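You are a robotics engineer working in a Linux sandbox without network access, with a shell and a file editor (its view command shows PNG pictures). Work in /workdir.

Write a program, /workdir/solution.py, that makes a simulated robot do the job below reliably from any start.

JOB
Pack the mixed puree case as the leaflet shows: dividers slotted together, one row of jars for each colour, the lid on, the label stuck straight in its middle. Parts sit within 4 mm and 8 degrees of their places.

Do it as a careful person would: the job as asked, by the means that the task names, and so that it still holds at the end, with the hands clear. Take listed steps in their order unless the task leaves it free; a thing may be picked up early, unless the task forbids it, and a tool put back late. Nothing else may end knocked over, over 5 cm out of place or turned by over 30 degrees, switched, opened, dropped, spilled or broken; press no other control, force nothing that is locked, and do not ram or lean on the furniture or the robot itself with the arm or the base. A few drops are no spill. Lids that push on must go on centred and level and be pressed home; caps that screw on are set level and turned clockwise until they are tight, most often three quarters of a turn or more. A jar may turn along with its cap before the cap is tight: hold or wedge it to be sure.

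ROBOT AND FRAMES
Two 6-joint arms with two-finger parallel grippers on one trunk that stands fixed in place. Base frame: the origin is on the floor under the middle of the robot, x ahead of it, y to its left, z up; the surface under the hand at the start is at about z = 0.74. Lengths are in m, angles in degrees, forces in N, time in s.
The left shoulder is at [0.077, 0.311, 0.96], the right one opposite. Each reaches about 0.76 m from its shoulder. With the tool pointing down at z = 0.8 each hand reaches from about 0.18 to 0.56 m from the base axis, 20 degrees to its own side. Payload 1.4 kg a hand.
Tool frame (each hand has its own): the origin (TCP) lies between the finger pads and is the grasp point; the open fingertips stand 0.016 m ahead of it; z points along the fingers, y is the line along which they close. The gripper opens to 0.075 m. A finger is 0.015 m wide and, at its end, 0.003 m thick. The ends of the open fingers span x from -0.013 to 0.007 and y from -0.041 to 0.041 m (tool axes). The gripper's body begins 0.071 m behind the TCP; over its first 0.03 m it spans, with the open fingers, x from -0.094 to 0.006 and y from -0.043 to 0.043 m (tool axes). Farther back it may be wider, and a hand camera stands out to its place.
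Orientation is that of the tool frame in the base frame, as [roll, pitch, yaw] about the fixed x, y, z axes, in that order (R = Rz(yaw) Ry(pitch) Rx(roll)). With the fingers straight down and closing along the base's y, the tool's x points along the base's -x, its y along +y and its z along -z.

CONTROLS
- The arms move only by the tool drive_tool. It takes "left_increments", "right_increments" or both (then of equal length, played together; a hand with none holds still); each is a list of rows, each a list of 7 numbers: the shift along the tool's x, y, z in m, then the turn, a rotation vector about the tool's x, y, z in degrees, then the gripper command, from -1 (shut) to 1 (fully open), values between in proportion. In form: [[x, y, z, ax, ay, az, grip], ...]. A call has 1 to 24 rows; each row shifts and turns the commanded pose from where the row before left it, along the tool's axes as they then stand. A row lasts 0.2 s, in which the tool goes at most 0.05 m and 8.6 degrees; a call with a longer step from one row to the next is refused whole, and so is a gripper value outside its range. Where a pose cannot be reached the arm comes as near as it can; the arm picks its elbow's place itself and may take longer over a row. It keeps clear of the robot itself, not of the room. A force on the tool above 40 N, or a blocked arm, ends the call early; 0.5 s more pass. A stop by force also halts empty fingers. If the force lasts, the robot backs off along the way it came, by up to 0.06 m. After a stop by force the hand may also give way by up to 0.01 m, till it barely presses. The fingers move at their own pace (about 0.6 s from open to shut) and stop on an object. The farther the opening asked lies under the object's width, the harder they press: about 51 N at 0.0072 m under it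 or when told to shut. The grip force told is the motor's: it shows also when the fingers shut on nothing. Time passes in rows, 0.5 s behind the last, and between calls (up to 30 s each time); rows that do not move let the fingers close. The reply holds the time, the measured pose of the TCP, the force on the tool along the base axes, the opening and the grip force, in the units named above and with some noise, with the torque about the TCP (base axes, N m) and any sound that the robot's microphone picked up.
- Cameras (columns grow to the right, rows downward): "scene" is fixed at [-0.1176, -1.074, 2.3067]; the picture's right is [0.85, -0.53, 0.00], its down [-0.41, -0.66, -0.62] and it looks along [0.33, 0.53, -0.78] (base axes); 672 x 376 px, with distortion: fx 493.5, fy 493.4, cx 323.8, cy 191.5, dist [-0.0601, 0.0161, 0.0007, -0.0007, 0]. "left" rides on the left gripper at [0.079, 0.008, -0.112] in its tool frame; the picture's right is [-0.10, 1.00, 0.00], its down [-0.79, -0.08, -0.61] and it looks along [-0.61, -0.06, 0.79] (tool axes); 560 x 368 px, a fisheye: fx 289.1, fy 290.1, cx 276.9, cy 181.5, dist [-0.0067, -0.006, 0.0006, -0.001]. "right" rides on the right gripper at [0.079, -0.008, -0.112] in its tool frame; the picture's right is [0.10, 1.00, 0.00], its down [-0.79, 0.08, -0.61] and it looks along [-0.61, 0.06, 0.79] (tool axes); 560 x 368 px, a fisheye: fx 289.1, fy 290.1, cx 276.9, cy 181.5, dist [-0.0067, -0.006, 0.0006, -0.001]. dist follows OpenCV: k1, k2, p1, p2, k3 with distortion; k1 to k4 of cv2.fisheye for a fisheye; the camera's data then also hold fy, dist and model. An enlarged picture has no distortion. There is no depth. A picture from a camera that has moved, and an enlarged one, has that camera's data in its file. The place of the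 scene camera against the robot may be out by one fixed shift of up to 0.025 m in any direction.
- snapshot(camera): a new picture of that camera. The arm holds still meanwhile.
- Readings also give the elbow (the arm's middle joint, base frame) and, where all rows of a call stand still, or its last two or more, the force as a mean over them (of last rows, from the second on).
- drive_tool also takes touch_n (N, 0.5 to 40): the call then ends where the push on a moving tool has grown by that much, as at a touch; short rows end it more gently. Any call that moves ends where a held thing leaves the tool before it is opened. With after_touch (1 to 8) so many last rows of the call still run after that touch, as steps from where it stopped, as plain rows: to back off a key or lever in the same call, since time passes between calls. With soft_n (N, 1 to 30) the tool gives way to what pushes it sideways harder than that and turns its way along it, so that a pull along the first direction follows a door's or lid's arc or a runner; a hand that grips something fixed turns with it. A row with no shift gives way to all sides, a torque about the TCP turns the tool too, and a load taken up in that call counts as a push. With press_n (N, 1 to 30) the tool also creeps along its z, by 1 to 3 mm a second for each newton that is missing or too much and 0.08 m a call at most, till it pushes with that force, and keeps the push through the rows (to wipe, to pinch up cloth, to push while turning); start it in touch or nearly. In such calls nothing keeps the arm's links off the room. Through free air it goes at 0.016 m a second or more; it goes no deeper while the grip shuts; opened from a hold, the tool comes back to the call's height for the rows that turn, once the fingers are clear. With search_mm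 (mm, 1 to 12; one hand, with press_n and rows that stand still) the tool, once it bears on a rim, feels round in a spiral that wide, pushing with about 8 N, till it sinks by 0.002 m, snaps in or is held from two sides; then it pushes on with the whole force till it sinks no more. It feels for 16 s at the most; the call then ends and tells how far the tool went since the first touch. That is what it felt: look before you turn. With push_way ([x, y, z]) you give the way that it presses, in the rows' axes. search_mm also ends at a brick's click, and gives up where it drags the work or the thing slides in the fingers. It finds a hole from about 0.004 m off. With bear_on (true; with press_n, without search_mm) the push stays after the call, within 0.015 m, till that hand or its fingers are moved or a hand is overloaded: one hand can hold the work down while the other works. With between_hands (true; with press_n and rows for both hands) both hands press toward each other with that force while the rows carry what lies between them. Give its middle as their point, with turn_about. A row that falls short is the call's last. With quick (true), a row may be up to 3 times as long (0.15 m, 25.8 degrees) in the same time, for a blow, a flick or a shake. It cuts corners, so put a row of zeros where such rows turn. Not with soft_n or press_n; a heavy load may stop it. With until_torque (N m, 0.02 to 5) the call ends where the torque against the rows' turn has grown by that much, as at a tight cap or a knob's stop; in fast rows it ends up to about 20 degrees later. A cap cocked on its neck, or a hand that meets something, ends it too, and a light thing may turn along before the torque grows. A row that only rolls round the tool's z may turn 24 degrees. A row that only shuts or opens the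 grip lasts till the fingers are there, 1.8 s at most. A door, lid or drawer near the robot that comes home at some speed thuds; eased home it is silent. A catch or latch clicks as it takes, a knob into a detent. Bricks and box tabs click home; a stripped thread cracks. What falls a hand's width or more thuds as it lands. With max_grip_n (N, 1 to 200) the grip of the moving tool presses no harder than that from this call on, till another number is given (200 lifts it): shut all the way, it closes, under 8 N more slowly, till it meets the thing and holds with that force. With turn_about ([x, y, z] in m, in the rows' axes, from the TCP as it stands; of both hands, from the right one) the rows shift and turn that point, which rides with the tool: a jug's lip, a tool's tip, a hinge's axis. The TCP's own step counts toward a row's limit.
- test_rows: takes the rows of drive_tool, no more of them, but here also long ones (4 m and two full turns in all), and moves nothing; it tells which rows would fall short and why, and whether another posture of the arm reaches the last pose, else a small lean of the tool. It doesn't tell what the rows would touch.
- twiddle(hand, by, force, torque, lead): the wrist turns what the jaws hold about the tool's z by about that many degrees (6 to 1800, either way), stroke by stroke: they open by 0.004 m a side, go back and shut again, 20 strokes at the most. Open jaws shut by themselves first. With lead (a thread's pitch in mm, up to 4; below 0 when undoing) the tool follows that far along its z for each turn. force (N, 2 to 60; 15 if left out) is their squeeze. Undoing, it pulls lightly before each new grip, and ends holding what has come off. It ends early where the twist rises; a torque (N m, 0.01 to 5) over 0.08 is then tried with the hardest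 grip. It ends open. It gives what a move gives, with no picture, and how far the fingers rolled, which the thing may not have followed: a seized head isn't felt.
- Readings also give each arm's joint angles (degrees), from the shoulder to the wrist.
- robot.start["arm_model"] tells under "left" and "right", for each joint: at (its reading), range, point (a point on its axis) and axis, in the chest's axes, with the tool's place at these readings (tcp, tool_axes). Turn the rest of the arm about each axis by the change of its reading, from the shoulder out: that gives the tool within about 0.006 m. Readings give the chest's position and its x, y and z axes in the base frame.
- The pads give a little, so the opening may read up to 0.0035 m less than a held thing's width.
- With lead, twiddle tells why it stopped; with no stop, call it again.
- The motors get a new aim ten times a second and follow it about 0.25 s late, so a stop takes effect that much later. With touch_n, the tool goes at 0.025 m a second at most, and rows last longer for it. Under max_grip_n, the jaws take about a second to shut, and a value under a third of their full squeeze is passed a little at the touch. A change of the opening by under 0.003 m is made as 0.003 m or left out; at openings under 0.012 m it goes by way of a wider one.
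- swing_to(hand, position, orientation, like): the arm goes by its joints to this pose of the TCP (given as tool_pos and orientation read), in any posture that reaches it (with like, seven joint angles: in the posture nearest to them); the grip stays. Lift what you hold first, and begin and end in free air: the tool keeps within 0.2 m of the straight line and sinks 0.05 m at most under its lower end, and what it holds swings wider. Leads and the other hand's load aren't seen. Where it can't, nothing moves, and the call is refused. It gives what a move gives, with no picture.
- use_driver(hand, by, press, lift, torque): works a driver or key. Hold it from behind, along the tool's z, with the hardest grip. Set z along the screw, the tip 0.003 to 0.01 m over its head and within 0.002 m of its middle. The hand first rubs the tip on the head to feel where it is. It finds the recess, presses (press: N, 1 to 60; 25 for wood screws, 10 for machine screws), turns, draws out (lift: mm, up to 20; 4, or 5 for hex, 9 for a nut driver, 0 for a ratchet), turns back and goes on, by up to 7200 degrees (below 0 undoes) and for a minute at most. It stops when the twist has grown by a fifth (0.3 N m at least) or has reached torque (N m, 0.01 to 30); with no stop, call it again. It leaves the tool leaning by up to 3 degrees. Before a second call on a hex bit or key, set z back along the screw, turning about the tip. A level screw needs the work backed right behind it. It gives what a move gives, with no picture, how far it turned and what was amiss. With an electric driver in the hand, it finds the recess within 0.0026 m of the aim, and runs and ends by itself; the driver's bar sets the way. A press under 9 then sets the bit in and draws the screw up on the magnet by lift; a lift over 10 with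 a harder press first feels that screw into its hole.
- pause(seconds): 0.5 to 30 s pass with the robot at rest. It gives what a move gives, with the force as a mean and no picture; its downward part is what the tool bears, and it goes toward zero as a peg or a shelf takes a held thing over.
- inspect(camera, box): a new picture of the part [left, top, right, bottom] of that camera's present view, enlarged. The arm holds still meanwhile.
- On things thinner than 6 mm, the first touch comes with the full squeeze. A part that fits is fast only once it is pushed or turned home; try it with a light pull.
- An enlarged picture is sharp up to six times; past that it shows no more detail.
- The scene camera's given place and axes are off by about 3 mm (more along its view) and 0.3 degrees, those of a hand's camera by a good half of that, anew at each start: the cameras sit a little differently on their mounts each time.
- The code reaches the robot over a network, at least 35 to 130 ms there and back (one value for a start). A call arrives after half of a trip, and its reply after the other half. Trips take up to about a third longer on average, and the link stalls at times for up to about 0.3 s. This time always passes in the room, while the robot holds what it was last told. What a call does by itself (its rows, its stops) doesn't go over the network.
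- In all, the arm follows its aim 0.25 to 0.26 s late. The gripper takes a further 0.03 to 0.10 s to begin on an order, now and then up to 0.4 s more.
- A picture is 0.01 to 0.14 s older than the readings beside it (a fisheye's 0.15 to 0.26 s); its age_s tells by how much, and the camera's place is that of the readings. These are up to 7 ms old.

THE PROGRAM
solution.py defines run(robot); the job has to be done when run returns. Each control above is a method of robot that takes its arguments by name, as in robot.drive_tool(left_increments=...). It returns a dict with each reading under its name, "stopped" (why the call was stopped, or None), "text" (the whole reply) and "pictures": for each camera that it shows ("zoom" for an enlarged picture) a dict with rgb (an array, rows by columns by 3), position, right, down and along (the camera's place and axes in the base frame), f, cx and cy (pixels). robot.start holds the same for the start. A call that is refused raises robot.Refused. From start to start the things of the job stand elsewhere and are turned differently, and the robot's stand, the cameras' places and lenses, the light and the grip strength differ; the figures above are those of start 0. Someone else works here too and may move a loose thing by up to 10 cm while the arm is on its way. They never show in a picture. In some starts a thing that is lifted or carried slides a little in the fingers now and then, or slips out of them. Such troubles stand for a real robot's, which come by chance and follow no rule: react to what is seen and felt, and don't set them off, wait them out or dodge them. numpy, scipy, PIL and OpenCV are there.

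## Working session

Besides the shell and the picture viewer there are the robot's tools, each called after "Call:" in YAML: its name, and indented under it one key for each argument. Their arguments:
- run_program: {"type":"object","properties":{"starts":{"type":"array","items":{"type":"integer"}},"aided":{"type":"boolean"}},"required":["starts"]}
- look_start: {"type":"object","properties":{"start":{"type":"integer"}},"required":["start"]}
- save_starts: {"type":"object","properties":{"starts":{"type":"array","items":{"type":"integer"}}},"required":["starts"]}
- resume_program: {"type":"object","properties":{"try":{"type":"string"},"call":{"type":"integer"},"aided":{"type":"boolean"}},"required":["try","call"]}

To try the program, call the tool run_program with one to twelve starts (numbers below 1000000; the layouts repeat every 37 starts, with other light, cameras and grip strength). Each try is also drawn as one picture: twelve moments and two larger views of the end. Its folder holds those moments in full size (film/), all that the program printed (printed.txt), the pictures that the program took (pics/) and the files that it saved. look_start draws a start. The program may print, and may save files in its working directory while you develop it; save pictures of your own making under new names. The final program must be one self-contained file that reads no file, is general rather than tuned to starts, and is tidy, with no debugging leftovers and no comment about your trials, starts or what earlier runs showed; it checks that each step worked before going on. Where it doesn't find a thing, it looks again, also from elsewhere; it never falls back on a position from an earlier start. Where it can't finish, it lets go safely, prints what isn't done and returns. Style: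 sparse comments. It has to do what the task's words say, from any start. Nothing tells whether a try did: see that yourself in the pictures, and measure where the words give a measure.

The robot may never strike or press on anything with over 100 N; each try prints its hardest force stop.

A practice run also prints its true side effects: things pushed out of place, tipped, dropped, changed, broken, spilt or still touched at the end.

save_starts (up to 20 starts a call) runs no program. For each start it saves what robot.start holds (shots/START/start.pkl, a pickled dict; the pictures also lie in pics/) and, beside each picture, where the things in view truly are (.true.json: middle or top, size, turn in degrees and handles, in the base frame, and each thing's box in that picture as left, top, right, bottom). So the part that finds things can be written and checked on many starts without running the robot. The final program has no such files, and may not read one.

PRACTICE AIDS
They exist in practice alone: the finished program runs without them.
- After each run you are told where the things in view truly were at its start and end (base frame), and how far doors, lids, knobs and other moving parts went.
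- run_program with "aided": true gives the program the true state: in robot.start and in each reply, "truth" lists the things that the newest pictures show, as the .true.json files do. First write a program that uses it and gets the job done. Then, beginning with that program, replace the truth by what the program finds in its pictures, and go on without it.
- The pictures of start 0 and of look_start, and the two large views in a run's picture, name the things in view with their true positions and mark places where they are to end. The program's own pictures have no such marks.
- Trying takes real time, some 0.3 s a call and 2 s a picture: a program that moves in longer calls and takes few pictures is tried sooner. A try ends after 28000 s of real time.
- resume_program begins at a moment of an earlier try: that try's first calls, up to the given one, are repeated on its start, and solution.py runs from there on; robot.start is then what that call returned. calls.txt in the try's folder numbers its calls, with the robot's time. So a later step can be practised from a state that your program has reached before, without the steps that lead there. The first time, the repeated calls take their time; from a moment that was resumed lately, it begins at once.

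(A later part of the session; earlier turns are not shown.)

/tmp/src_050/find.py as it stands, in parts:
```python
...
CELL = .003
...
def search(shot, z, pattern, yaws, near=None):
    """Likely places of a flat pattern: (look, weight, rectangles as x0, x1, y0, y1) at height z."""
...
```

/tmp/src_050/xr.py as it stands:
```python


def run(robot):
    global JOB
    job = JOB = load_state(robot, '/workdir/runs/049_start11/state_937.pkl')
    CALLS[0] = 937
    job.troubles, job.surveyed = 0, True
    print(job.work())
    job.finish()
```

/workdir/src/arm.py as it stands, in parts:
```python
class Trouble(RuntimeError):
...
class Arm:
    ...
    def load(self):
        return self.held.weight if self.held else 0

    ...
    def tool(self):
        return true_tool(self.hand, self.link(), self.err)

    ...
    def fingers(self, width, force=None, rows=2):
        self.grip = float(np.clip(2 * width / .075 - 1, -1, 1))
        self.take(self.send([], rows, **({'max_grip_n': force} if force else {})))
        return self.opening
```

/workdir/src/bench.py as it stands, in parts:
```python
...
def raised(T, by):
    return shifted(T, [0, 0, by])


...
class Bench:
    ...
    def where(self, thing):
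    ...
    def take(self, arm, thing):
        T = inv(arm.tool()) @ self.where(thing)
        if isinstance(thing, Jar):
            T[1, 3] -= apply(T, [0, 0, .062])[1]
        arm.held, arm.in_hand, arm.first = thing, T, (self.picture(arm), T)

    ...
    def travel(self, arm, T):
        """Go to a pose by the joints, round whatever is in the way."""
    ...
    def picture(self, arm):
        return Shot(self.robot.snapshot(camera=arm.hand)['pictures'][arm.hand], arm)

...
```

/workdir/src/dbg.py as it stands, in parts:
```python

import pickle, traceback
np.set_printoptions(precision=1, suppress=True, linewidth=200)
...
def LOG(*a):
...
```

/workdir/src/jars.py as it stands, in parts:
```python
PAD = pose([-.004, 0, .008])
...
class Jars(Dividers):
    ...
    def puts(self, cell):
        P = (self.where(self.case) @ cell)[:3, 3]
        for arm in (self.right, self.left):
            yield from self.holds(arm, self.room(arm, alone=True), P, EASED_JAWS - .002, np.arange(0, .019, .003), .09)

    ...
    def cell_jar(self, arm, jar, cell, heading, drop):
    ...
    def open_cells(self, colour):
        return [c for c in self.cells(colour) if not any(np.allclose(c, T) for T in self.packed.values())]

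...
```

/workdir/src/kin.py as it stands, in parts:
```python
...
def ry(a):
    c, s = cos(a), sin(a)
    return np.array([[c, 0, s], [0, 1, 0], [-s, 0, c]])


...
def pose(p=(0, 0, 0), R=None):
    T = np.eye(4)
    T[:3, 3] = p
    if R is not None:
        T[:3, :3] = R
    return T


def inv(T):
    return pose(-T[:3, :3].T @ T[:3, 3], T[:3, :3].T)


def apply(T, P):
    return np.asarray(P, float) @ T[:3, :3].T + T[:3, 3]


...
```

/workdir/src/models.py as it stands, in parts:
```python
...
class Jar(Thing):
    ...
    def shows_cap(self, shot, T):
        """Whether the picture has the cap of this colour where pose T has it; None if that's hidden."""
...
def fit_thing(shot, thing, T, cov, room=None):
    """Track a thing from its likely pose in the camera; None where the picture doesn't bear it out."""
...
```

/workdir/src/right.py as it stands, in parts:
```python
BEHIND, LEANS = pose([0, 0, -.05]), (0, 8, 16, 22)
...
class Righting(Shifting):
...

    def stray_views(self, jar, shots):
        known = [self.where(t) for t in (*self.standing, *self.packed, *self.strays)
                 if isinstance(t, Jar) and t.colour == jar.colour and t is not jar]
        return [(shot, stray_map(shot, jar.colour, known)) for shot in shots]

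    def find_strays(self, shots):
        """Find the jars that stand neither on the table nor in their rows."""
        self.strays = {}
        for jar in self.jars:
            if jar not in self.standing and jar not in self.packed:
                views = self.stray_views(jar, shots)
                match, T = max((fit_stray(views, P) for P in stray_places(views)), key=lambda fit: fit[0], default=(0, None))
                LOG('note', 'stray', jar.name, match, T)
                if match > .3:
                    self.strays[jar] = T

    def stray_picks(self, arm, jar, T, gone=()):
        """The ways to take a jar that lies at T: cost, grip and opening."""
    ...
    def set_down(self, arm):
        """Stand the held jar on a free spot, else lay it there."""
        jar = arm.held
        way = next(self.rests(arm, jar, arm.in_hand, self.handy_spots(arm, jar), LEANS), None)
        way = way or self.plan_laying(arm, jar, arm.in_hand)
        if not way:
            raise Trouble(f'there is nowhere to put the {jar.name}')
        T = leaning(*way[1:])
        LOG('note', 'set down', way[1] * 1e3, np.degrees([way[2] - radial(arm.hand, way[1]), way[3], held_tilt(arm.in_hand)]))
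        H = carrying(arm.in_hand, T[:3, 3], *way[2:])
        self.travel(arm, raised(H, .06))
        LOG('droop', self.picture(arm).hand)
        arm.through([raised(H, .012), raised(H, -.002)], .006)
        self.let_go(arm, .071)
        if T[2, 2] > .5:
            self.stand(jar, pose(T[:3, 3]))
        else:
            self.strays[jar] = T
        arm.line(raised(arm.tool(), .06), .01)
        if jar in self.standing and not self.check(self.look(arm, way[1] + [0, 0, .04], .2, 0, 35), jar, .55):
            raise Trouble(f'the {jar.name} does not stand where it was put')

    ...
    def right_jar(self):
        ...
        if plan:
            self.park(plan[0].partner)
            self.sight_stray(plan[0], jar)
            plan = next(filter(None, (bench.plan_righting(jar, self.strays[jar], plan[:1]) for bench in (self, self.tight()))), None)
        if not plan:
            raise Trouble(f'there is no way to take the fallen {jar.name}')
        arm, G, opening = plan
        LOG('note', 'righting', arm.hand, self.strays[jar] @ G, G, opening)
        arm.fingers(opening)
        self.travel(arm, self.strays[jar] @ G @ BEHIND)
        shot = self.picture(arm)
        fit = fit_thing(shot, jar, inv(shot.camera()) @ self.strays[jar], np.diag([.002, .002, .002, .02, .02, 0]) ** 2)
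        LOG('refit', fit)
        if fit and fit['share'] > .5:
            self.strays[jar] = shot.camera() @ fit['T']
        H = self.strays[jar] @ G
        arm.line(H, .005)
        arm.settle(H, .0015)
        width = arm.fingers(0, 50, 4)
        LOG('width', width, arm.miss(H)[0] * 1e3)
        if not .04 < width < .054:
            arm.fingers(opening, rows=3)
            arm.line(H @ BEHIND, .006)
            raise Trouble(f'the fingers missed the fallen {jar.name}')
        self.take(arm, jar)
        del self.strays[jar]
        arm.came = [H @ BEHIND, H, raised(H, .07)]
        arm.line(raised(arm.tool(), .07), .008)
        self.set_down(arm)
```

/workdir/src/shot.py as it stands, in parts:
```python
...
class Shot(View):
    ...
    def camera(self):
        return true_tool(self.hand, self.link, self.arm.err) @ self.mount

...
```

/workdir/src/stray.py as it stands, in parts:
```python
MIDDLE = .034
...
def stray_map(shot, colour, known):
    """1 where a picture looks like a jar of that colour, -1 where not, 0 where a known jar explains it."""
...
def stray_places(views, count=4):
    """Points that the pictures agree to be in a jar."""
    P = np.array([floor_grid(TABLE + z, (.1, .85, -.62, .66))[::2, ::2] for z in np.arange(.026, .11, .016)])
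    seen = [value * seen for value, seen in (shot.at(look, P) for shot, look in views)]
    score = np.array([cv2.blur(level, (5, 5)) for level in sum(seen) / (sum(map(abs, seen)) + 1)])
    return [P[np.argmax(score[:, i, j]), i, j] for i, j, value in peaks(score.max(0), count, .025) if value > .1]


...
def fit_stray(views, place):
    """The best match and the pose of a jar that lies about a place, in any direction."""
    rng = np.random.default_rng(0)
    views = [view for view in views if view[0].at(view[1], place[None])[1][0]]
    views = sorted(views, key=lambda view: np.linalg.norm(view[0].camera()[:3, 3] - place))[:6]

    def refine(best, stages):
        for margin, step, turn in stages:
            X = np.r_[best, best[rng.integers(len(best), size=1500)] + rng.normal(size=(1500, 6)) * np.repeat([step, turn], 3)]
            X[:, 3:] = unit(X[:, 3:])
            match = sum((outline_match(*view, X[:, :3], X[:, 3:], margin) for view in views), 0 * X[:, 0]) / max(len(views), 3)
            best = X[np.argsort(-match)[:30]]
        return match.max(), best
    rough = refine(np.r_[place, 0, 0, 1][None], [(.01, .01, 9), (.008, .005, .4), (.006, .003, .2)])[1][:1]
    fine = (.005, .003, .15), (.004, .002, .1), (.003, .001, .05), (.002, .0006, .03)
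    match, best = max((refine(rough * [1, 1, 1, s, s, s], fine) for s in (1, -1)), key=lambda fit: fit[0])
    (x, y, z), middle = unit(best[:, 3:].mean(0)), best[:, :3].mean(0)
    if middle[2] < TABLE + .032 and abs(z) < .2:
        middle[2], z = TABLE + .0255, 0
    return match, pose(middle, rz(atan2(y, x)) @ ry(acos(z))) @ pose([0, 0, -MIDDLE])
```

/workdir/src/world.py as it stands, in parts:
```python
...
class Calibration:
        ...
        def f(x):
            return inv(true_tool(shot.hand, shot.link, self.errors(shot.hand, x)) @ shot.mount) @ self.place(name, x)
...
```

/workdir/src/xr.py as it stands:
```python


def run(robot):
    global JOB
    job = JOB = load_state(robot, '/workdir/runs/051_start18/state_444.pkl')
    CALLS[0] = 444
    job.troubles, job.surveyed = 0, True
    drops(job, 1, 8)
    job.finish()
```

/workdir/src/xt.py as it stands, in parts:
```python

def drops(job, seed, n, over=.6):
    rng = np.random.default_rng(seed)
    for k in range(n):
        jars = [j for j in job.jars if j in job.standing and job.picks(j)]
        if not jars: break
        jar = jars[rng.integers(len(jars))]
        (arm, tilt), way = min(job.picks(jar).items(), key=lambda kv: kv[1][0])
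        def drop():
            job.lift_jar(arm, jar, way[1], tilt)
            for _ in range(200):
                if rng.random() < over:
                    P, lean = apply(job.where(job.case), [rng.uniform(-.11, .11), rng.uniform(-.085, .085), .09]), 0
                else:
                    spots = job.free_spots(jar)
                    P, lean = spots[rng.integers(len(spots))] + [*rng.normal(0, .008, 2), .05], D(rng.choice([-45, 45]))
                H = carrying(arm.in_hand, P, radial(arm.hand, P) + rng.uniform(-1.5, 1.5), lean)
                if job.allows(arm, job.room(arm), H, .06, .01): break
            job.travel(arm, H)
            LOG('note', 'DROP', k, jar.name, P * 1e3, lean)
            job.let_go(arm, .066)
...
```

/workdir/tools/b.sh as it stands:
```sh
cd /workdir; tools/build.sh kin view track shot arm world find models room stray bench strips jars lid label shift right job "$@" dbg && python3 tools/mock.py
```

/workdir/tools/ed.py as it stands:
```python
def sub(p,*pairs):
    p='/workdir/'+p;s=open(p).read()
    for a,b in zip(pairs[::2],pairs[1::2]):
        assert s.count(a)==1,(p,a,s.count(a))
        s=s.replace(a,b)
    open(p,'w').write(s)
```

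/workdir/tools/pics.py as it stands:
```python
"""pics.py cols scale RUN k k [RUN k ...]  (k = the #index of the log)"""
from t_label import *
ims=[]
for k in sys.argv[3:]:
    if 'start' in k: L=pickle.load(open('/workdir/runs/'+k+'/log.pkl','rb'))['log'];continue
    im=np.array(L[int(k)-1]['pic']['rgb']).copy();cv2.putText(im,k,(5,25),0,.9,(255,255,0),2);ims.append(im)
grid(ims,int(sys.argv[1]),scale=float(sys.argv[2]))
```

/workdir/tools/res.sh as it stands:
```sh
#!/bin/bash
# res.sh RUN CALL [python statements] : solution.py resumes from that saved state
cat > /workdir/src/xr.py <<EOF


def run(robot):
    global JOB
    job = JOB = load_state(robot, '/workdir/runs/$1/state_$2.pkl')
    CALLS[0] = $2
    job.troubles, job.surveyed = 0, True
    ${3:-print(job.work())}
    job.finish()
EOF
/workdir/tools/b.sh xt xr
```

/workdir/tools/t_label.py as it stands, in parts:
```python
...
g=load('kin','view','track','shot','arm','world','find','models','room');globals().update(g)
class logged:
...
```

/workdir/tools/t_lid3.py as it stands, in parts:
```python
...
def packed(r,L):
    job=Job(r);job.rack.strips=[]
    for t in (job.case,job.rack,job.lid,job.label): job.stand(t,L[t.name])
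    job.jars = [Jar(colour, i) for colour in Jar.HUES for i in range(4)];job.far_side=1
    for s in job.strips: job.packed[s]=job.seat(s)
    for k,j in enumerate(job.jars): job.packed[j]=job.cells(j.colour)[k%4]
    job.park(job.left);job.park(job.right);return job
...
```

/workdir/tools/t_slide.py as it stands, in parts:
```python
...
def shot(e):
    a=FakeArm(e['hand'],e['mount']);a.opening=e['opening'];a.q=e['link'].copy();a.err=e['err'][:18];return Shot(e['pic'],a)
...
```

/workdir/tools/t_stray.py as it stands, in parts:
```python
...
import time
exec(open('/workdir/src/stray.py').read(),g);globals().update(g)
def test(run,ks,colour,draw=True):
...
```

Call:
resume_program:
  try: "051_start18"
  call: 444
  aided: true

```text
start 18: the program ran to its end; ended at 1863 s after 531 calls; force stops 0; side effects: none; picture: runs/053_start18/film.png
truly, at the start (base frame, m): puree case middle [0.446, -0.048, 0.777], turned 176.0 degrees; long divider strip middle [0.342, -0.352, 0.772], turned -91.0 degrees; long divider strip middle [0.372, -0.353, 0.772], turned -91.0 degrees; short divider strip middle [0.402, -0.354, 0.773], turned -91.0 degrees; short divider strip middle [0.432, -0.354, 0.773], turned -91.0 degrees; short divider strip middle [0.462, -0.355, 0.773], turned -91.0 degrees; puree jar middle [0.405, 0.458, 0.774], turned 167.0 degrees; puree jar middle [0.573, 0.237, 0.774], turned 67.0 degrees; puree jar middle [0.633, 0.121, 0.774], turned -12.0 degrees; puree jar middle [0.634, -0.109, 0.774], turned -100.0 degrees; puree jar middle [0.361, 0.369, 0.774], turned -123.0 degrees; puree jar middle [0.49, 0.212, 0.774], turned -168.0 degrees; puree jar middle [0.529, 0.367, 0.774], turned -13.0 degrees; puree jar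 middle [0.369, 0.109, 0.774], turned 51.0 degrees; puree jar middle [0.666, 0.433, 0.774], turned 13.0 degrees; puree jar middle [0.377, 0.204, 0.774], turned -125.0 degrees
truly, at the end (base frame, m): puree case middle [0.448, -0.05, 0.777], turned 175.0 degrees; long divider strip middle [0.451, -0.022, 0.77], turned -5.0 degrees; long divider strip middle [0.447, -0.078, 0.77], turned -5.0 degrees; short divider strip middle [0.506, -0.055, 0.769], turned 85.0 degrees; short divider strip middle [0.449, -0.05, 0.769], turned 86.0 degrees; short divider strip middle [0.392, -0.045, 0.769], turned 85.0 degrees; puree jar middle [0.405, 0.458, 0.774], turned 167.0 degrees; puree jar middle [0.573, 0.237, 0.774], turned 67.0 degrees; puree jar middle [0.43, 0.03, 0.848], turned 1.0 degrees; puree jar middle [0.634, -0.109, 0.774], turned -100.0 degrees; puree jar middle [0.361, 0.369, 0.774], turned -123.0 degrees; puree jar middle [0.428, 0.249, 0.774], turned 27.0 degrees; puree jar middle [0.529, 0.367, 0.774], turned -13.0 degrees; puree jar middle [0.405, 0.128, 0.774], turned -84.0 degrees; puree jar middle [0.432, -0.197, 0.774], turned 33.0 degrees; puree jar middle [0.538, 0.0, 0.778], turned -140.0 degrees
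solution.py:2645: UserWarning: Gimbal lock detected. Setting third angle to zero since it is not possible to uniquely determine all angles.
  self.find_strays(close + wide)
solution.py:2597: UserWarning: Gimbal lock detected. Setting third angle to zero since it is not possible to uniquely determine all angles.
  self.sight_stray(plan[0], jar)
```

```bash
cd /workdir; sed -i 's/^import pickle, traceback/import pickle, traceback, warnings\nwarnings.simplefilter("ignore")/' src/dbg.py; cat > tools/t_drop.py <<'EOF'
import sys,pickle,re,numpy as np
run=sys.argv[1];L=pickle.load(open(f'/workdir/runs/{run}/log.pkl','rb'))['log']
for line in open(f'/workdir/runs/{run}/log.txt'):
    if re.search(r' (note|width|refit|stopped|clear) ',line) and 'caught' not in line:
        k=int(line[1:].split('/')[0]);extra=''
        if re.search('note (stray|sighted)',line):
            for e in L[k-1::-1][:14]:
                t=[(t['centre'],t['tilt']) for t in (e['truth'] or []) if t['name']=='puree jar' and (t['tilt']>4 or t['centre'][2]>.785)]
                if t: extra=' TRUE %s'%t;break
            m=re.search(r'\((\S+) (\S+) (\S+)\|\[(.*)\]\)',line)
            if m:
                from scipy.spatial.transform import Rotation as R
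                a=R.from_euler('xyz',[float(v) for v in m[4].split()],degrees=True).as_matrix()[:,2]
                line=line[:m.start()]+'%s tilt %.0f'%(np.round(np.array([float(m[i]) for i in (1,2,3)])+.034*a,3),np.degrees(np.arccos(a[2])))
        line=re.sub(r'\(\S+ \S+ (\S+)\|\[(.*?)\]\)',lambda m:'(%s|%s)'%(m[1],' '.join('%.0f'%float(v) for v in m[2].split())),line)
        print(line.rstrip().replace(' note','')[:150]+extra)
EOF
python tools/t_drop.py 053_start18
```

```text
#3/455 width 0.0444
#4/458 DROP 0 green jar 4 [404.6 152.9 790. ] -0.7854
#18/494 stray green jar 4 0.7431 [0.334 0.146 0.766] tilt 90 TRUE [([0.339, 0.145, 0.765], 91)]
#21/503 sighted green jar 4 0.7709 [0.333 0.145 0.766] tilt 90 TRUE [([0.339, 0.145, 0.765], 91)]
#21/503 righting right (0.7727|180 10 -169) (0.0717|180 -80 -0) 0.064
#22/506 refit n48/89 odd0.6 d[-0.1 -0.6 -0.9] [-0.2 -0.2 -0. ]
#22/511 width 0.0446 [-0.8 -1.2 -1.2]
#23/513 set down [400. 125. 740.] [110.   -8.  -79.7]
#25/521 RESULT 0 [None, None] 8
#28/531 width 0.0444
#29/535 DROP 1 purple jar 4 [ 477.8 -101.   830. ] 0
#43/571 stray purple jar 4 0.8325 [ 0.467 -0.109  0.821] tilt 28 TRUE [([0.473, -0.109, 0.818], 26)]
#46/579 sighted purple jar 4 0.8006 [ 0.467 -0.109  0.82 ] tilt 28 TRUE [([0.473, -0.109, 0.818], 26)]
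#46/579 righting right (0.8552|180 -36 91) (0.0728|180 -8 180) 0.064
#47/583 refit n37/59 odd1.3 d[ 1.2  1.1 -0.4] [ 0.8 -0.7 -0. ]
#47/587 width 0.0446 [0.7 0.4 2.3]
#48/589 set down [ 425. -200.  740.] [ 0.  -0.  -7.7]
#50/597 RESULT 1 [None, None] 8
#53/607 width 0.0442
#54/610 DROP 2 green jar 1 [368.8 -44.7 830. ] 0
#68/646 stray green jar 4 0.5713 [ 0.358 -0.042  0.819] tilt 31 TRUE [([0.364, -0.042, 0.817], 30)]
#71/656 sighted green jar 4 0.8108 [ 0.359 -0.041  0.818] tilt 32 TRUE [([0.364, -0.042, 0.817], 30)]
#71/656 righting left (0.8517|180 12 178) (0.0736|180 -20 -0) 0.064
#72/660 refit n30/34 odd1.0 d[-0.   0.1  2. ] [-0.   0.2  0. ]
#72/662 width 0.0444 [ 0.9 -0.7  0.1]
#73/664 set down [425. 250. 740.] [ 80.  -0. -20.]
#75/672 RESULT 2 [None, None] 8
#78/680 width 0.0446
#79/683 DROP 3 green jar 4 [379.7 257.1 790. ] -0.7854
#93/719 stray green jar 4 0.7496 [0.346 0.197 0.766] tilt 90 TRUE [([0.354, 0.196, 0.765], 91)]
#96/727 sighted green jar 4 0.8167 [0.348 0.195 0.766] tilt 90 TRUE [([0.354, 0.196, 0.765], 91)]
#96/727 righting left (0.7743|180 -38 56) (0.0707|180 52 180) 0.064
#97/731 refit n35/77 odd2.7 d[1.1 0.3 5. ] [0.  0.7 0. ]
#97/733 width 0.0444 [-0.9 -0.   0.7]
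#98/735 set down [425. 250. 740.] [ 0.   0.  51.9]
#100/743 RESULT 3 [None, None] 8
#103/753 width 0.0442
#104/756 DROP 4 orange jar 3 [429.4  33.3 830. ] 0
#118/792 stray purple jar 4 0.3244 [0.424 0.02  0.781] tilt 142 TRUE [([0.43, 0.03, 0.848], 8)]
#118/792 stray orange jar 4 0.661 [0.423 0.032 0.85 ] tilt 8 TRUE [([0.43, 0.03, 0.848], 8)]
#118/792 trouble there is no way to take the fallen purple jar 4
#132/826 stray purple jar 4 0.3448 [0.42  0.013 0.776] tilt 167 TRUE [([0.43, 0.03, 0.848], 8)]
#132/826 stray orange jar 4 0.6765 [0.422 0.031 0.85 ] tilt 9 TRUE [([0.43, 0.03, 0.848], 8)]
#132/826 trouble there is no way to take the fallen purple jar 4
#152/872 stray purple jar 4 0.3145 [0.423 0.02  0.781] tilt 141 TRUE [([0.43, 0.03, 0.848], 8)]
#152/872 stray orange jar 4 0.581 [0.422 0.031 0.849] tilt 8 TRUE [([0.43, 0.03, 0.848], 8)]
#152/872 trouble there is no way to take the fallen purple jar 4
#172/918 stray purple jar 4 0.3583 [0.421 0.023 0.788] tilt 56 TRUE [([0.43, 0.03, 0.848], 8)]
#172/918 stray orange jar 4 0.5957 [0.422 0.031 0.849] tilt 8 TRUE [([0.43, 0.03, 0.848], 8)]
#175/928 sighted purple jar 4 0.323 [0.427 0.013 0.778] tilt 43 TRUE [([0.43, 0.03, 0.848], 8)]
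#175/928 trouble there is no way to take the fallen purple jar 4
#195/975 stray purple jar 4 0.3296 [0.423 0.019 0.781] tilt 143 TRUE [([0.43, 0.03, 0.848], 8)]
#195/975 stray orange jar 4 0.5976 [0.421 0.031 0.85 ] tilt 8 TRUE [([0.43, 0.03, 0.848], 8)]
#195/975 trouble there is no way to take the fallen purple jar 4
#195/975 RESULT 4 [None, 'there is no way to take the fallen purple jar 4', 'there is no way to take the fallen purple jar 4', 'there is no way to tak
```

```bash
cd /workdir/tools; cat > e1.py <<'EOF'
from ed import sub
sub('src/right.py', '''        """Find the jars that stand neither on the table nor in their rows."""
        self.strays = {}
''', '''        """Find the jars that stand neither on the table nor in their rows, the plainest first."""
        self.strays, matches = {}, {}
''', """                    self.strays[jar] = T

    def stray_picks""", """                    self.strays[jar], matches[jar] = T, match
        self.strays = {jar: self.strays[jar] for jar in sorted(matches, key=matches.get, reverse=True)}

    def stray_picks""",
"""        shot = self.picture(arm)
        fit = fit_thing(shot, jar, inv(shot.camera()) @ self.strays[jar], np.diag([.002, .002, .002, .02, .02, 0]) ** 2)
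        LOG('refit', fit)
        if fit and fit['share'] > .5:
            self.strays[jar] = shot.camera() @ fit['T']
        H = self.strays[jar] @ G
""", "", """        arm.fingers(opening)
        self.travel(arm, self.strays[jar] @ G @ BEHIND)
""", """        H = self.strays[jar] @ G
        arm.fingers(opening)
        self.travel(arm, H @ BEHIND)
""", """        LOG('droop', self.picture(arm).hand)
""", "", """        arm.line(raised(arm.tool(), .07), .008)
        self.set_down(arm)
""", """        arm.line(raised(arm.tool(), .07), .008)
        self.set_down(arm)
        if any(other is not jar and other not in self.standing and other not in self.packed for other in self.jars):
            raise Trouble('not all jars are accounted for')
""")
EOF
python e1.py; ./res.sh 051_start18 444 "drops(job, 2, 8, .8)"
```

```text
ok
```

Call:
resume_program:
  try: "051_start18"
  call: 444
  aided: true

```text
start 18: the program ran to its end; ended at 2078 s after 626 calls; force stops 0; side effects: none; picture: runs/054_start18/film.png
truly, at the start (base frame, m): puree case middle [0.446, -0.048, 0.777], turned 176.0 degrees; long divider strip middle [0.342, -0.352, 0.772], turned -91.0 degrees; long divider strip middle [0.372, -0.353, 0.772], turned -91.0 degrees; short divider strip middle [0.402, -0.354, 0.773], turned -91.0 degrees; short divider strip middle [0.432, -0.354, 0.773], turned -91.0 degrees; short divider strip middle [0.462, -0.355, 0.773], turned -91.0 degrees; puree jar middle [0.405, 0.458, 0.774], turned 167.0 degrees; puree jar middle [0.573, 0.237, 0.774], turned 67.0 degrees; puree jar middle [0.633, 0.121, 0.774], turned -12.0 degrees; puree jar middle [0.634, -0.109, 0.774], turned -100.0 degrees; puree jar middle [0.361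, 0.369, 0.774], turned -123.0 degrees; puree jar middle [0.49, 0.212, 0.774], turned -168.0 degrees; puree jar middle [0.529, 0.367, 0.774], turned -13.0 degrees; puree jar middle [0.369, 0.109, 0.774], turned 51.0 degrees; puree jar middle [0.666, 0.433, 0.774], turned 13.0 degrees; puree jar middle [0.377, 0.204, 0.774], turned -125.0 degrees
truly, at the end (base frame, m): puree case middle [0.449, -0.051, 0.777], turned 176.0 degrees; long divider strip middle [0.452, -0.023, 0.77], turned -4.0 degrees; long divider strip middle [0.448, -0.08, 0.77], turned -4.0 degrees; short divider strip middle [0.507, -0.055, 0.769], turned 86.0 degrees; short divider strip middle [0.449, -0.051, 0.769], turned 86.0 degrees; short divider strip middle [0.393, -0.047, 0.769], turned 86.0 degrees; puree jar middle [0.382, 0.127, 0.774], turned 161.0 degrees; puree jar middle [0.573, 0.237, 0.774], turned 67.0 degrees; puree jar middle [0.633, 0.121, 0.774], turned -12.0 degrees; puree jar middle [0.384, 0.255, 0.774], turned 102.0 degrees; puree jar middle [0.361, 0.369, 0.774], turned -123.0 degrees; puree jar middle [0.431, -0.204, 0.774], turned -103.0 degrees; puree jar middle [0.479, 0.324, 0.774], turned -46.0 degrees; puree jar middle [0.435, 0.447, 0.774], turned -116.0 degrees; puree jar middle [0.481, 0.176, 0.774], turned 97.0 degrees; puree jar middle [0.538, 0.0, 0.778], turned -140.0 degrees
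```

```bash
cd /workdir; python tools/t_drop.py 054_start18 | grep -v width
```

```text
#4/458 DROP 0 orange jar 3 [381.9  24.2 830. ] 0
#18/494 stray orange jar 4 0.5536 [ 0.365 -0.003  0.816] tilt 117 TRUE [([0.367, -0.001, 0.814], 58)]
#21/503 sighted orange jar 4 0.7001 [ 0.365 -0.003  0.816] tilt 60 TRUE [([0.367, -0.001, 0.814], 58)]
#21/503 righting left (0.8407|-180 4 86) (0.0672|180 64 180) 0.064
#22/509 set down [375. 250. 740.] [45.   0.  63.6]
#23/516 RESULT 0 [None, None] 8
#27/530 DROP 1 green jar 2 [436.4   9.  830. ] 0
#41/566 stray purple jar 4 0.3321 [0.422 0.009 0.779] tilt 172 TRUE [([0.442, 0.007, 0.846], 0)]
#41/566 stray green jar 4 0.6871 [0.438 0.007 0.847] tilt 1 TRUE [([0.442, 0.007, 0.846], 0)]
#44/575 sighted green jar 4 0.8018 [0.438 0.007 0.846] tilt 1 TRUE [([0.442, 0.007, 0.846], 0)]
#44/575 righting right (0.8878|180 -45 -18) (0.0759|-180 -44 -160) 0.064
#45/583 set down [ 425. -200.  740.] [-110.   -0.  -44.]
#46/591 trouble not all jars are accounted for
#60/626 RESULT 1 [None, 'not all jars are accounted for'] 8
#64/639 DROP 2 orange jar 2 [400.8 -40.4 830. ] 0
#78/675 stray orange jar 4 0.6383 [ 0.42  -0.051  0.811] tilt 47 TRUE [([0.425, -0.051, 0.808], 53)]
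#81/684 sighted orange jar 4 0.6538 [ 0.42  -0.05   0.809] tilt 56 TRUE [([0.425, -0.051, 0.808], 53)]
#81/684 righting right (0.8352|180 8 173) (0.0672|180 64 180) 0.064
#82/693 set down [450. 100. 740.] [-45.    0.   64.2]
#83/700 RESULT 2 [None, None] 8
#87/713 DROP 3 green jar 4 [483. 244. 790.] -0.7854
#101/749 stray green jar 4 0.5756 [0.422 0.216 0.766] tilt 90 TRUE [([0.43, 0.215, 0.765], 91)]
#104/757 sighted green jar 4 0.693 [0.423 0.215 0.766] tilt 90 TRUE [([0.43, 0.215, 0.765], 91)]
#104/757 righting left (0.7682|-180 46 -150) (0.0759|180 -44 -0) 0.056
#105/764 set down [425. 450. 740.] [110.  -0. -44.]
#106/771 RESULT 3 [None, None] 8
#110/784 DROP 4 orange jar 3 [338.8 -34.2 830. ] 0
#124/820 stray orange jar 4 0.5835 [ 0.371 -0.041  0.816] tilt 61 TRUE [([0.377, -0.041, 0.814], 64)]
#127/829 sighted orange jar 4 0.6919 [ 0.371 -0.04   0.815] tilt 63 TRUE [([0.377, -0.041, 0.814], 64)]
#127/829 righting right (0.8382|180 1 -173) (0.0672|180 64 180) 0.064
#128/836 set down [375. 125. 740.] [ 0.  0. 64.]
#129/843 RESULT 4 [None, None] 8
#133/856 DROP 5 green jar 4 [420.9 -12.1 830. ] 0
#147/892 stray green jar 4 0.5951 [ 0.417 -0.054  0.808] tilt 75 TRUE [([0.424, -0.053, 0.808], 70)]
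#150/901 sighted green jar 4 0.6348 [ 0.417 -0.052  0.808] tilt 73 TRUE [([0.424, -0.053, 0.808], 70)]
#150/901 righting right (0.8270|-180 -21 87) (0.0707|180 52 180) 0.064
#151/908 set down [475. 150. 740.] [-45.    0.   51.7]
#152/915 RESULT 5 [None, None] 8
#156/933 DROP 6 green jar 4 [379.6 -30.2 830. ] 0
#170/969 stray green jar 4 0.6356 [ 0.356 -0.047  0.823] tilt 47 TRUE [([0.363, -0.047, 0.821], 44)]
#173/978 sighted green jar 4 0.8267 [ 0.356 -0.047  0.823] tilt 46 TRUE [([0.363, -0.047, 0.821], 44)]
#173/978 righting left (0.8533|180 -18 35) (0.0704|180 28 180) 0.064
#174/986 set down [475. 325. 740.] [ 0.   0.  27.8]
#175/993 RESULT 6 [None, None] 8
#179/1011 DROP 7 purple jar 3 [345.   34.2 830. ] 0
#193/1047 stray purple jar 4 0.736 [0.34  0.029 0.85 ] tilt 1 TRUE [([0.348, 0.028, 0.849], 0)]
#196/1056 sighted purple jar 4 0.7779 [0.34  0.028 0.851] tilt 1 TRUE [([0.348, 0.028, 0.849], 0)]
#196/1056 righting left (0.8878|180 51 89) (0.0707|180 52 180) 0.064
#197/1062 set down [475. 175. 740.] [ 0.   0.  51.8]
#198/1069 RESULT 7 [None, None] 8
```

```bash
cd /workdir/tools; cat > t_flip.py <<'EOF'
from t_label import *
import re
src=open('/workdir/src/stray.py').read().replace("    match, best = max((refine(rough * [1, 1, 1, s, s, s], fine) for s in (1, -1)), key=lambda fit: fit[0])","    both=[refine(rough * [1, 1, 1, s, s, s], fine) for s in (1, -1)];M[:]=sorted(b[0] for b in both);match,best=max(both,key=lambda f:f[0])")
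g['M']=M=[];exec(src,g);globals().update(g)
for run in sys.argv[1:]:
    S=logged(run)
    for line in open(f'/workdir/runs/{run}/log.txt'):
        m=re.match(r'#(\d+)/\d+ note sighted (\w+) jar \d \S+ \((\S+) (\S+) (\S+)\|\[(.*)\]',line)
        if m:
            k=int(m[1]);J=pose([float(m[i]) for i in (3,4,5)],Rot.from_euler('xyz',[float(v) for v in m[6].split()],degrees=True).as_matrix());P=apply(J,[0,0,.034])
            known=[T for n,T in S.L[k-1]['things'].items() if n.startswith(m[2]) and np.linalg.norm(apply(T,[0,0,.034])-P)>.03]
            out=[]
            for ks in (range(k-3,k),range(max(k-17,0),k)):
                views=[(s,stray_map(s,m[2],known)) for s in (S[i] for i in ks)];_,T=fit_stray(views,P);out.append('%.2f %.2f tilt %.0f'%(M[1],M[1]-M[0],np.degrees(acos(T[2,2]))))
            print(run,k,m[2],*out,sep=' | ')
EOF
OMP_NUM_THREADS=1 timeout 500 python t_flip.py 053_start18 054_start18
```

```text
053_start18 | 21 | green | 0.77 0.17 tilt 90 | 0.78 0.17 tilt 90
053_start18 | 46 | purple | 0.80 0.15 tilt 28 | 0.79 0.15 tilt 27
053_start18 | 71 | green | 0.81 0.12 tilt 32 | 0.73 0.13 tilt 31
053_start18 | 96 | green | 0.81 0.16 tilt 90 | 0.74 0.17 tilt 90
053_start18 | 175 | purple | 0.32 0.04 tilt 43 | 0.26 0.03 tilt 33
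054_start18 | 21 | orange | 0.70 0.15 tilt 60 | 0.64 0.06 tilt 61
054_start18 | 44 | green | 0.80 0.15 tilt 1 | 0.76 0.12 tilt 1
054_start18 | 81 | orange | 0.65 0.05 tilt 56 | 0.61 0.05 tilt 53
054_start18 | 104 | green | 0.69 0.13 tilt 90 | 0.69 0.14 tilt 90
054_start18 | 127 | orange | 0.69 0.10 tilt 63 | 0.66 0.11 tilt 61
054_start18 | 150 | green | 0.64 0.04 tilt 73 | 0.66 0.09 tilt 71
054_start18 | 173 | green | 0.83 0.21 tilt 46 | 0.71 0.15 tilt 45
054_start18 | 196 | purple | 0.78 0.15 tilt 1 | 0.81 0.19 tilt 1
```

```bash
cd /workdir/tools; cat > e1.py <<'EOF'
from ed import sub
sub('src/right.py', """        self.take(arm, jar)
        del self.strays[jar]
""", """        on_top, narrow = apply(G, PAD[:3, 3])[2], width < .0475
        if on_top < .02 and narrow or on_top > .05 and not narrow:
            self.strays[jar] = self.strays[jar] @ pose([0, 0, 2 * MIDDLE], ry(np.pi))
        self.take(arm, jar)
        del self.strays[jar]
""")
sub('src/xt.py', "def drops(job, seed, n, over=.6):", "def drops(job, seed, n, over=.6, wrong=()):",
"""            for _ in range(200):
""", """            if k in wrong:
                cells = [(c, w) for col in Jar.HUES if col != jar.colour for c in job.open_cells(col) for key, w in job.puts(c) if key == (arm, tilt)]
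                if cells:
                    c, w = cells[rng.integers(len(cells))]
                    LOG('note', 'WRONG CELL', jar.name, c[:2, 3] * 1e3)
                    job.cell_jar(arm, jar, c, *w[1:])
                    del job.packed[jar]
                    return
            for _ in range(200):
""")
EOF
python e1.py; grep " state " ../runs/051_start16/log.txt | tr '\n' ' '
```

```text
#0/0 state 7 #33/128 state 18 #38/173 state 17 #43/218 state 16 #48/260 state 15 #53/302 state 14 #59/345 state 13 #65/393 state 12 #71/432 state 11 #77/449 state 11 #83/496 state 10 #89/544 state 9 #95/586 state 8 #101/632 state 7 #107/693 state 6 #113/734 state 5 #115/740 state 5 #135/815 state 4 #141/872 state 3 #147/913 state 2 #152/942 state 2 #160/992 state 1 #163/1014 state 1 
```

```bash
cd /workdir; tools/res.sh 051_start16 393 "drops(job, 3, 10, .6, (0, 3))"
```

```text
ok
```

Call:
resume_program:
  try: "051_start16"
  call: 393
  aided: true

```text
start 16: the program ran to its end; ended at 2563 s after 866 calls; force stops 0; side effects: none; picture: runs/055_start16/film.png
truly, at the start (base frame, m): puree case middle [0.499, -0.128, 0.777], turned -86.0 degrees; long divider strip middle [0.339, -0.388, 0.772], turned -92.0 degrees; long divider strip middle [0.369, -0.389, 0.772], turned -92.0 degrees; short divider strip middle [0.399, -0.39, 0.773], turned -92.0 degrees; short divider strip middle [0.429, -0.391, 0.773], turned -92.0 degrees; short divider strip middle [0.459, -0.392, 0.773], turned -92.0 degrees; puree jar middle [0.552, 0.279, 0.774], turned -173.0 degrees; puree jar middle [0.65, 0.036, 0.774], turned 43.0 degrees; puree jar middle [0.35, 0.153, 0.774], turned 67.0 degrees; puree jar middle [0.35, -0.061, 0.774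], turned 29.0 degrees; puree jar middle [0.452, 0.412, 0.774], turned -61.0 degrees; puree jar middle [0.556, 0.149, 0.774], turned 161.0 degrees; puree jar middle [0.391, 0.254, 0.774], turned 145.0 degrees; puree jar middle [0.659, -0.096, 0.774], turned 154.0 degrees; puree jar middle [0.58, 0.418, 0.774], turned 10.0 degrees; puree jar middle [0.432, 0.1, 0.774], turned -78.0 degrees
truly, at the end (base frame, m): puree case middle [0.541, -0.132, 0.777], turned -110.0 degrees; long divider strip middle [0.568, -0.141, 0.77], turned 70.0 degrees; long divider strip middle [0.515, -0.121, 0.77], turned 70.0 degrees; short divider strip middle [0.522, -0.185, 0.769], turned -20.0 degrees; short divider strip middle [0.542, -0.132, 0.769], turned -20.0 degrees; short divider strip middle [0.561, -0.078, 0.769], turned -20.0 degrees; puree jar middle [0.558, 0.255, 0.774], turned -21.0 degrees; puree jar middle [0.385, -0.12, 0.774], turned 53.0 degrees; puree jar middle [0.382, 0.098, 0.774], turned -76.0 degrees; puree jar middle [0.475, 0.186, 0.774], turned 125.0 degrees; puree jar middle [0.451, 0.412, 0.774], turned -61.0 degrees; puree jar middle [0.563, 0.154, 0.774], turned 168.0 degrees; puree jar middle [0.413, 0.286, 0.774], turned -148.0 degrees; puree jar middle [0.351, -0.017, 0.774], turned -2.0 degrees; puree jar middle [0.586, 0.402, 0.774], turned 179.0 degrees; puree jar middle [0.603, -0.125, 0.778], turned -107.0 degrees
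```

```bash
cd /workdir; python tools/t_drop.py 055_start16 | grep -v width
```

```text
#4/411 DROP 0 orange jar 3 [491.4 325.2 790. ] -0.7854
#18/447 stray orange jar 4 0.4759 [0.531 0.383 0.766] tilt 90 TRUE [([0.536, 0.382, 0.766], 88)]
#21/455 sighted orange jar 4 0.7216 [0.53  0.382 0.766] tilt 90 TRUE [([0.536, 0.382, 0.766], 88)]
#21/455 righting left (0.7714|180 22 95) (0.0737|180 -68 -0) 0.056
#22/463 set down [500. 300. 740.] [-110.   -0.  -68.]
#23/472 RESULT 0 [None, None] 7
#27/485 DROP 1 orange jar 3 [458.9 148.4 790. ] -0.7854
#41/524 stray orange jar 4 0.6442 [0.491 0.083 0.766] tilt 90 TRUE [([0.495, 0.083, 0.765], 91)]
#44/532 sighted orange jar 4 0.8081 [0.49  0.082 0.766] tilt 90 TRUE [([0.495, 0.083, 0.765], 91)]
#44/532 righting left (0.7727|-180 10 -95) (0.0717|180 -80 -0) 0.064
#45/544 set down [475. 200. 740.] [-110.   -16.   -79.9]
#46/552 RESULT 1 [None, None] 7
#50/566 DROP 2 orange jar 2 [554.9 -29.1 830. ] 0
#64/603 stray orange jar 4 0.5961 [ 0.551 -0.1    0.807] tilt 131 TRUE [([0.556, -0.1, 0.808], 132)]
#67/611 sighted orange jar 4 0.6233 [ 0.551 -0.102  0.808] tilt 133 TRUE [([0.556, -0.1, 0.808], 132)]
#67/611 righting right (0.8293|-165 18 -115) (0.0121|0 -64 -160) 0.071
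#68/620 set down [ 375. -125.  740.] [ 110.   -90.  -115.8]
#71/634 sighted orange jar 4 0.7477 [ 0.376 -0.124  0.766] tilt 90 TRUE [([0.379, -0.121, 0.765], 91)]
#71/634 righting right (0.7727|180 10 -43) (0.0413|180 -80 -0) 0.071
#72/644 set down [ 375. -125.  740.] [110.  -22.  -79.7]
#73/652 RESULT 2 [None, None, None] 7
#77/666 DROP 3 green jar 2 [452.3  73.1 790. ] -0.7854
#91/703 stray green jar 4 0.679 [0.433 0.137 0.766] tilt 90 TRUE [([0.439, 0.136, 0.765], 91)]
#94/711 sighted green jar 4 0.5423 [0.433 0.136 0.766] tilt 90 TRUE [([0.439, 0.136, 0.765], 91)]
#94/711 righting left (0.7736|180 -2 103) (0.0157|0 -88 180) 0.071
#95/719 set down [400. 275. 740.] [  0.  -90.  -92.2]
#98/731 sighted green jar 4 0.6934 [0.403 0.273 0.766] tilt 90 TRUE [([0.409, 0.274, 0.765], 91)]
#98/731 righting left (0.7714|180 22 175) (0.0737|180 -68 -0) 0.064
#99/740 set down [400. 275. 740.] [ 80.  -22.  -68.1]
#100/746 RESULT 3 [None, None, None] 7
#104/757 DROP 4 purple jar 3 [333.3 381.9 790. ] 0.7854
#118/794 stray purple jar 4 0.6023 [0.405 0.369 0.766] tilt 90
#121/802 sighted purple jar 4 0.6368 [0.405 0.368 0.766] tilt 90
#121/802 righting left (0.7699|180 34 160) (0.0042|0 56 0) 0.071
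#122/808 set down [425. 100. 740.] [  0.   90.  123.7]
#125/821 sighted purple jar 4 0.7172 [0.428 0.099 0.766] tilt 90
#125/821 righting left (0.7736|-180 -2 153) (0.0625|180 88 180) 0.064
#126/832 set down [425. 100. 740.] [  0.  -90.  -92.3]
#129/844 sighted purple jar 4 0.6145 [0.477 0.062 0.766] tilt 90
#129/844 righting left (0.7727|180 10 143) (0.0067|0 80 0) 0.071
#130/850 set down [425. 100. 740.] [ 0.  90.  99.8]
#133/862 sighted purple jar 4 0.6838 [0.427 0.097 0.766] tilt 90
#133/862 righting left (0.7736|180 -2 150) (0.0625|180 88 180) 0.064
#134/868 set down [425. 100. 740.] [45.  22.  87.8]
#135/875 RESULT 4 [None, None, None, None, None] 7
#139/889 DROP 5 green jar 3 [583.3  51.2 790. ] -0.7854
#153/927 stray green jar 4 0.5799 [0.53  0.039 0.766] tilt 90 TRUE [([0.537, 0.04, 0.765], 91)]
#156/935 sighted green jar 4 0.735 [0.529 0.04  0.766] tilt 90 TRUE [([0.537, 0.04, 0.765], 91)]
#156/935 righting left (0.7696|-156 32 -153) (0.0198|180 -56 20) 0.063
#157/943 set down [350.   0. 740.] [-80.  -16.  -56.1]
#158/950 RESULT 5 [None, None] 7
#162/961 DROP 6 purple jar 3 [444.7  74.4 790. ] -0.7854
#176/999 stray purple jar 4 0.7326 [0.421 0.135 0.766] tilt 90
#179/1007 sighted purple jar 4 0.6794 [0.42  0.136 0.766] tilt 90
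#179/1007 righting left (0.7682|180 46 112) (0.0759|180 -44 -0) 0.056
#180/1015 set down [350. 375. 740.] [ 80.   -0.  -43.8]
#181/1022 RESULT 6 [None, None] 7
#185/1034 DROP 7 orange jar 1 [425.3  92.5 790. ] -0.7854
#199/1071 stray orange jar 4 0.46 [0.368 0.071 0.762] tilt 77 TRUE [([0.375, 0.072, 0.765], 91)]
#202/1080 sighted orange jar 4 0.5664 [0.368 0.07  0.766] tilt 90 TRUE [([0.375, 0.072, 0.765], 91)]
#202/1080 righting left (0.7739|158 -24 36) (0.0672|-180 64 -160) 0.064
#203/1088 set down [375. 100. 740.] [45.   0.  64.2]
#204/1095 RESULT 7 [None, None] 7
#208/1111 DROP 8 orange jar 2 [606.   59.7 790. ] -0.7854
#222/1149 stray orange jar 4 0.5792 [0.545 0.09  0.766] tilt 90 TRUE [([0.553, 0.09, 0.765], 91)]
#225/1157 sighted orange jar 4 0.74 [0.545 0.09  0.766] tilt 90 TRUE [([0.553, 0.09, 0.765], 91)]
#225/1157 righting left (0.7711|159 21 154) (0.0737|180 -68 -20) 0.056
#226/1169 set down [550. 250. 740.] [110.  -8. -68.]
#227/1177 RESULT 8 [None, None] 7
#231/1190 DROP 9 purple jar 4 [609.5  43.5 790. ] -0.7854
#245/1230 stray purple jar 4 0.7743 [0.558 0.088 0.766] tilt 90 TRUE [([0.566, 0.088, 0.765], 91)]
#248/1238 sighted purple jar 4 0.835 [0.558 0.088 0.766] tilt 90 TRUE [([0.566, 0.088, 0.765], 91)]
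#248/1238 righting left (0.7680|152 42 136) (0.0205|180 -44 -20) 0.063
#249/1250 set down [575. 400. 740.] [110.   -0.  -44.4]
#250/1258 RESULT 9 [None, None] 7
```

```bash
cd /workdir; python tools/t_drop.py 055_start16 | grep "width" | sed -n '9,18p' | tr '\n' ';'; cd tools; python pics.py 3 .7 055_start16 121 125 126 129 134 135
```

```text
#94/717 width 0.051 [ 1.2  0.3 -0.1];#98/738 width 0.0448 [ 1.3 -0.2 -0.2];#103/754 width 0.0445;#121/806 width 0.0512 [-0.7 -0.1 -0.6];#125/830 width 0.0521 [ 1.2 -1.2 -0.2];#129/848 width 0.051 [-0.1 -0.2 -0.1];#133/866 width 0.0445 [ 0.5 -1.4 -1. ];#138/885 width 0.0445;#156/941 width 0.0507 [ 0.5  0.3 -0.4];#161/958 width 0.0448;
```

View /tmp/m.png

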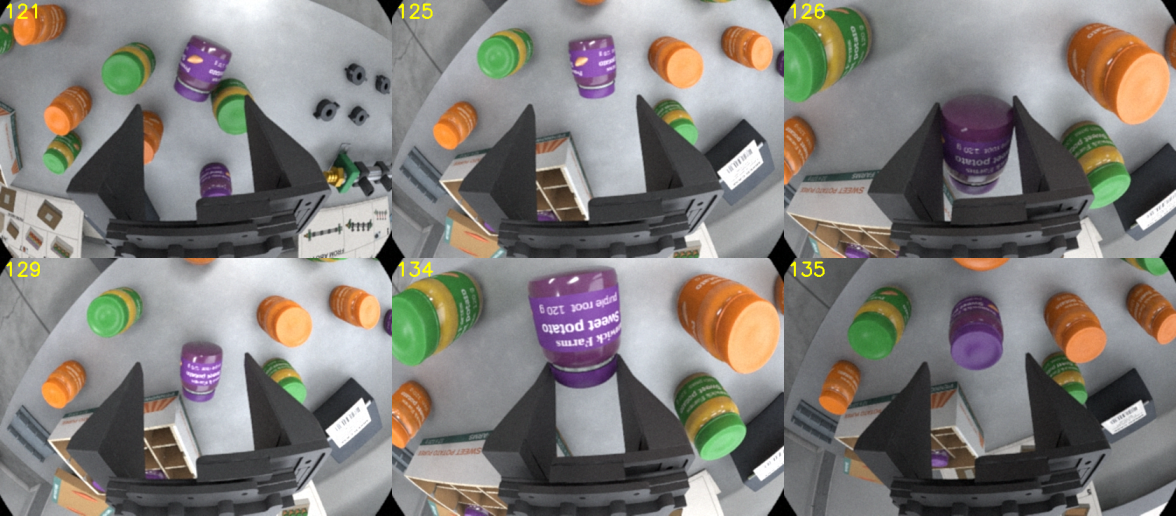

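```bash
cd /workdir/tools; cat > t_tmp.py <<'EOF'
from t_label import *
exec(open('/workdir/src/stray.py').read(),g);globals().update(g)
for run,k in (('054_start18',18),('055_start16',18)):
    S=logged(run);shots=[S[i] for i in range(k-14,k)];things=S.L[k]['things']
    for name,T in things.items():
        if 'jar' in name and abs(T[2,3]-.744)<.001:
            c=name.split()[0];known=[K for n,K in things.items() if n.startswith(c) and n!=name]
            views=[(s,stray_map(s,c,known)) for s in shots]
            m,J=max((fit_stray(views,P) for P in stray_places(views)),key=lambda f:f[0],default=(0,T))
            print(run,name,'%.2f'%m,np.round((apply(J,[0,0,.034])-apply(T,[0,0,.034]))*1e3),'tilt %.0f'%np.degrees(acos(J[2,2])))
EOF
OMP_NUM_THREADS=1 timeout 500 python t_tmp.py
```

```text
054_start18 purple jar 1 0.47 [13. -1.  8.] tilt 37
054_start18 purple jar 2 0.37 [19. -3. 14.] tilt 111
054_start18 purple jar 3 0.42 [5. 4. 1.] tilt 164
055_start16 purple jar 1 0.49 [13. -9. 10.] tilt 56
055_start16 purple jar 2 0.49 [13. -3. 11.] tilt 53
```

```bash
cd /workdir/tools; cat > e1.py <<'EOF'
from ed import sub
sub('src/right.py', """    def stray_views(self, jar, shots):
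        known = [self.where(t) for t in (*self.standing, *self.packed, *self.strays)
                 if isinstance(t, Jar) and t.colour == jar.colour and t is not jar]
        return [(shot, stray_map(shot, jar.colour, known)) for shot in shots]
""", """    def locate(self, jar, shots):
        \"\"\"The match and the pose of a jar that is in a cell of another row, or lies anywhere.\"\"\"
        for cell in (cell for colour in Jar.HUES if colour != jar.colour for cell in self.open_cells(colour)):
            if sum(bool(jar.shows_cap(shot, self.where(self.case) @ cell)) for shot in shots) > 1:
                return 1, self.where(self.case) @ cell
        known = [self.where(t) for t in (*self.standing, *self.packed, *self.strays)
                 if isinstance(t, Jar) and t.colour == jar.colour and t is not jar]
        views = [(shot, stray_map(shot, jar.colour, known)) for shot in shots]
        return max((fit_stray(views, P) for P in stray_places(views)), key=lambda fit: fit[0], default=(0, None))
""", """                views = self.stray_views(jar, shots)
                match, T = max((fit_stray(views, P) for P in stray_places(views)), key=lambda fit: fit[0], default=(0, None))
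""", """                match, T = self.locate(jar, shots)
""", """        views = self.stray_views(jar, shots)
        match, T = max((fit_stray(views, P) for P in [P] + stray_places(views, 2)), key=lambda fit: fit[0])
""", """        match, T = self.locate(jar, shots)
""")
EOF
python e1.py; cd ../runs; grep -H " note lost\|lost " */log.txt | awk '{print $1,$4,$5,$6}' | sed 's#/log.txt##' | cut -c1-60 | tr '\n' ';'; ls -d 0[0-4]*_start* | wc -l; cd ../tools; python pics.py 3 .8 049_start13 45 48 49
```

```text
029_start16:#79 green jar 1;031_start0:#51 purple jar 2;043_start2:#64/466 purple jar 2;043_start7:#80/576 green jar 3;048_start10:#168/1006 lid stopped in;048_start14:#63/397 purple jar 1;049_start13:#45/284 short strip 3;049_start15:#70/432 purple jar 4;050_start14:#87/601 green jar 1;050_start17:#69/418 purple jar 3;051_start7:#51/299 purple jar 3;97
```

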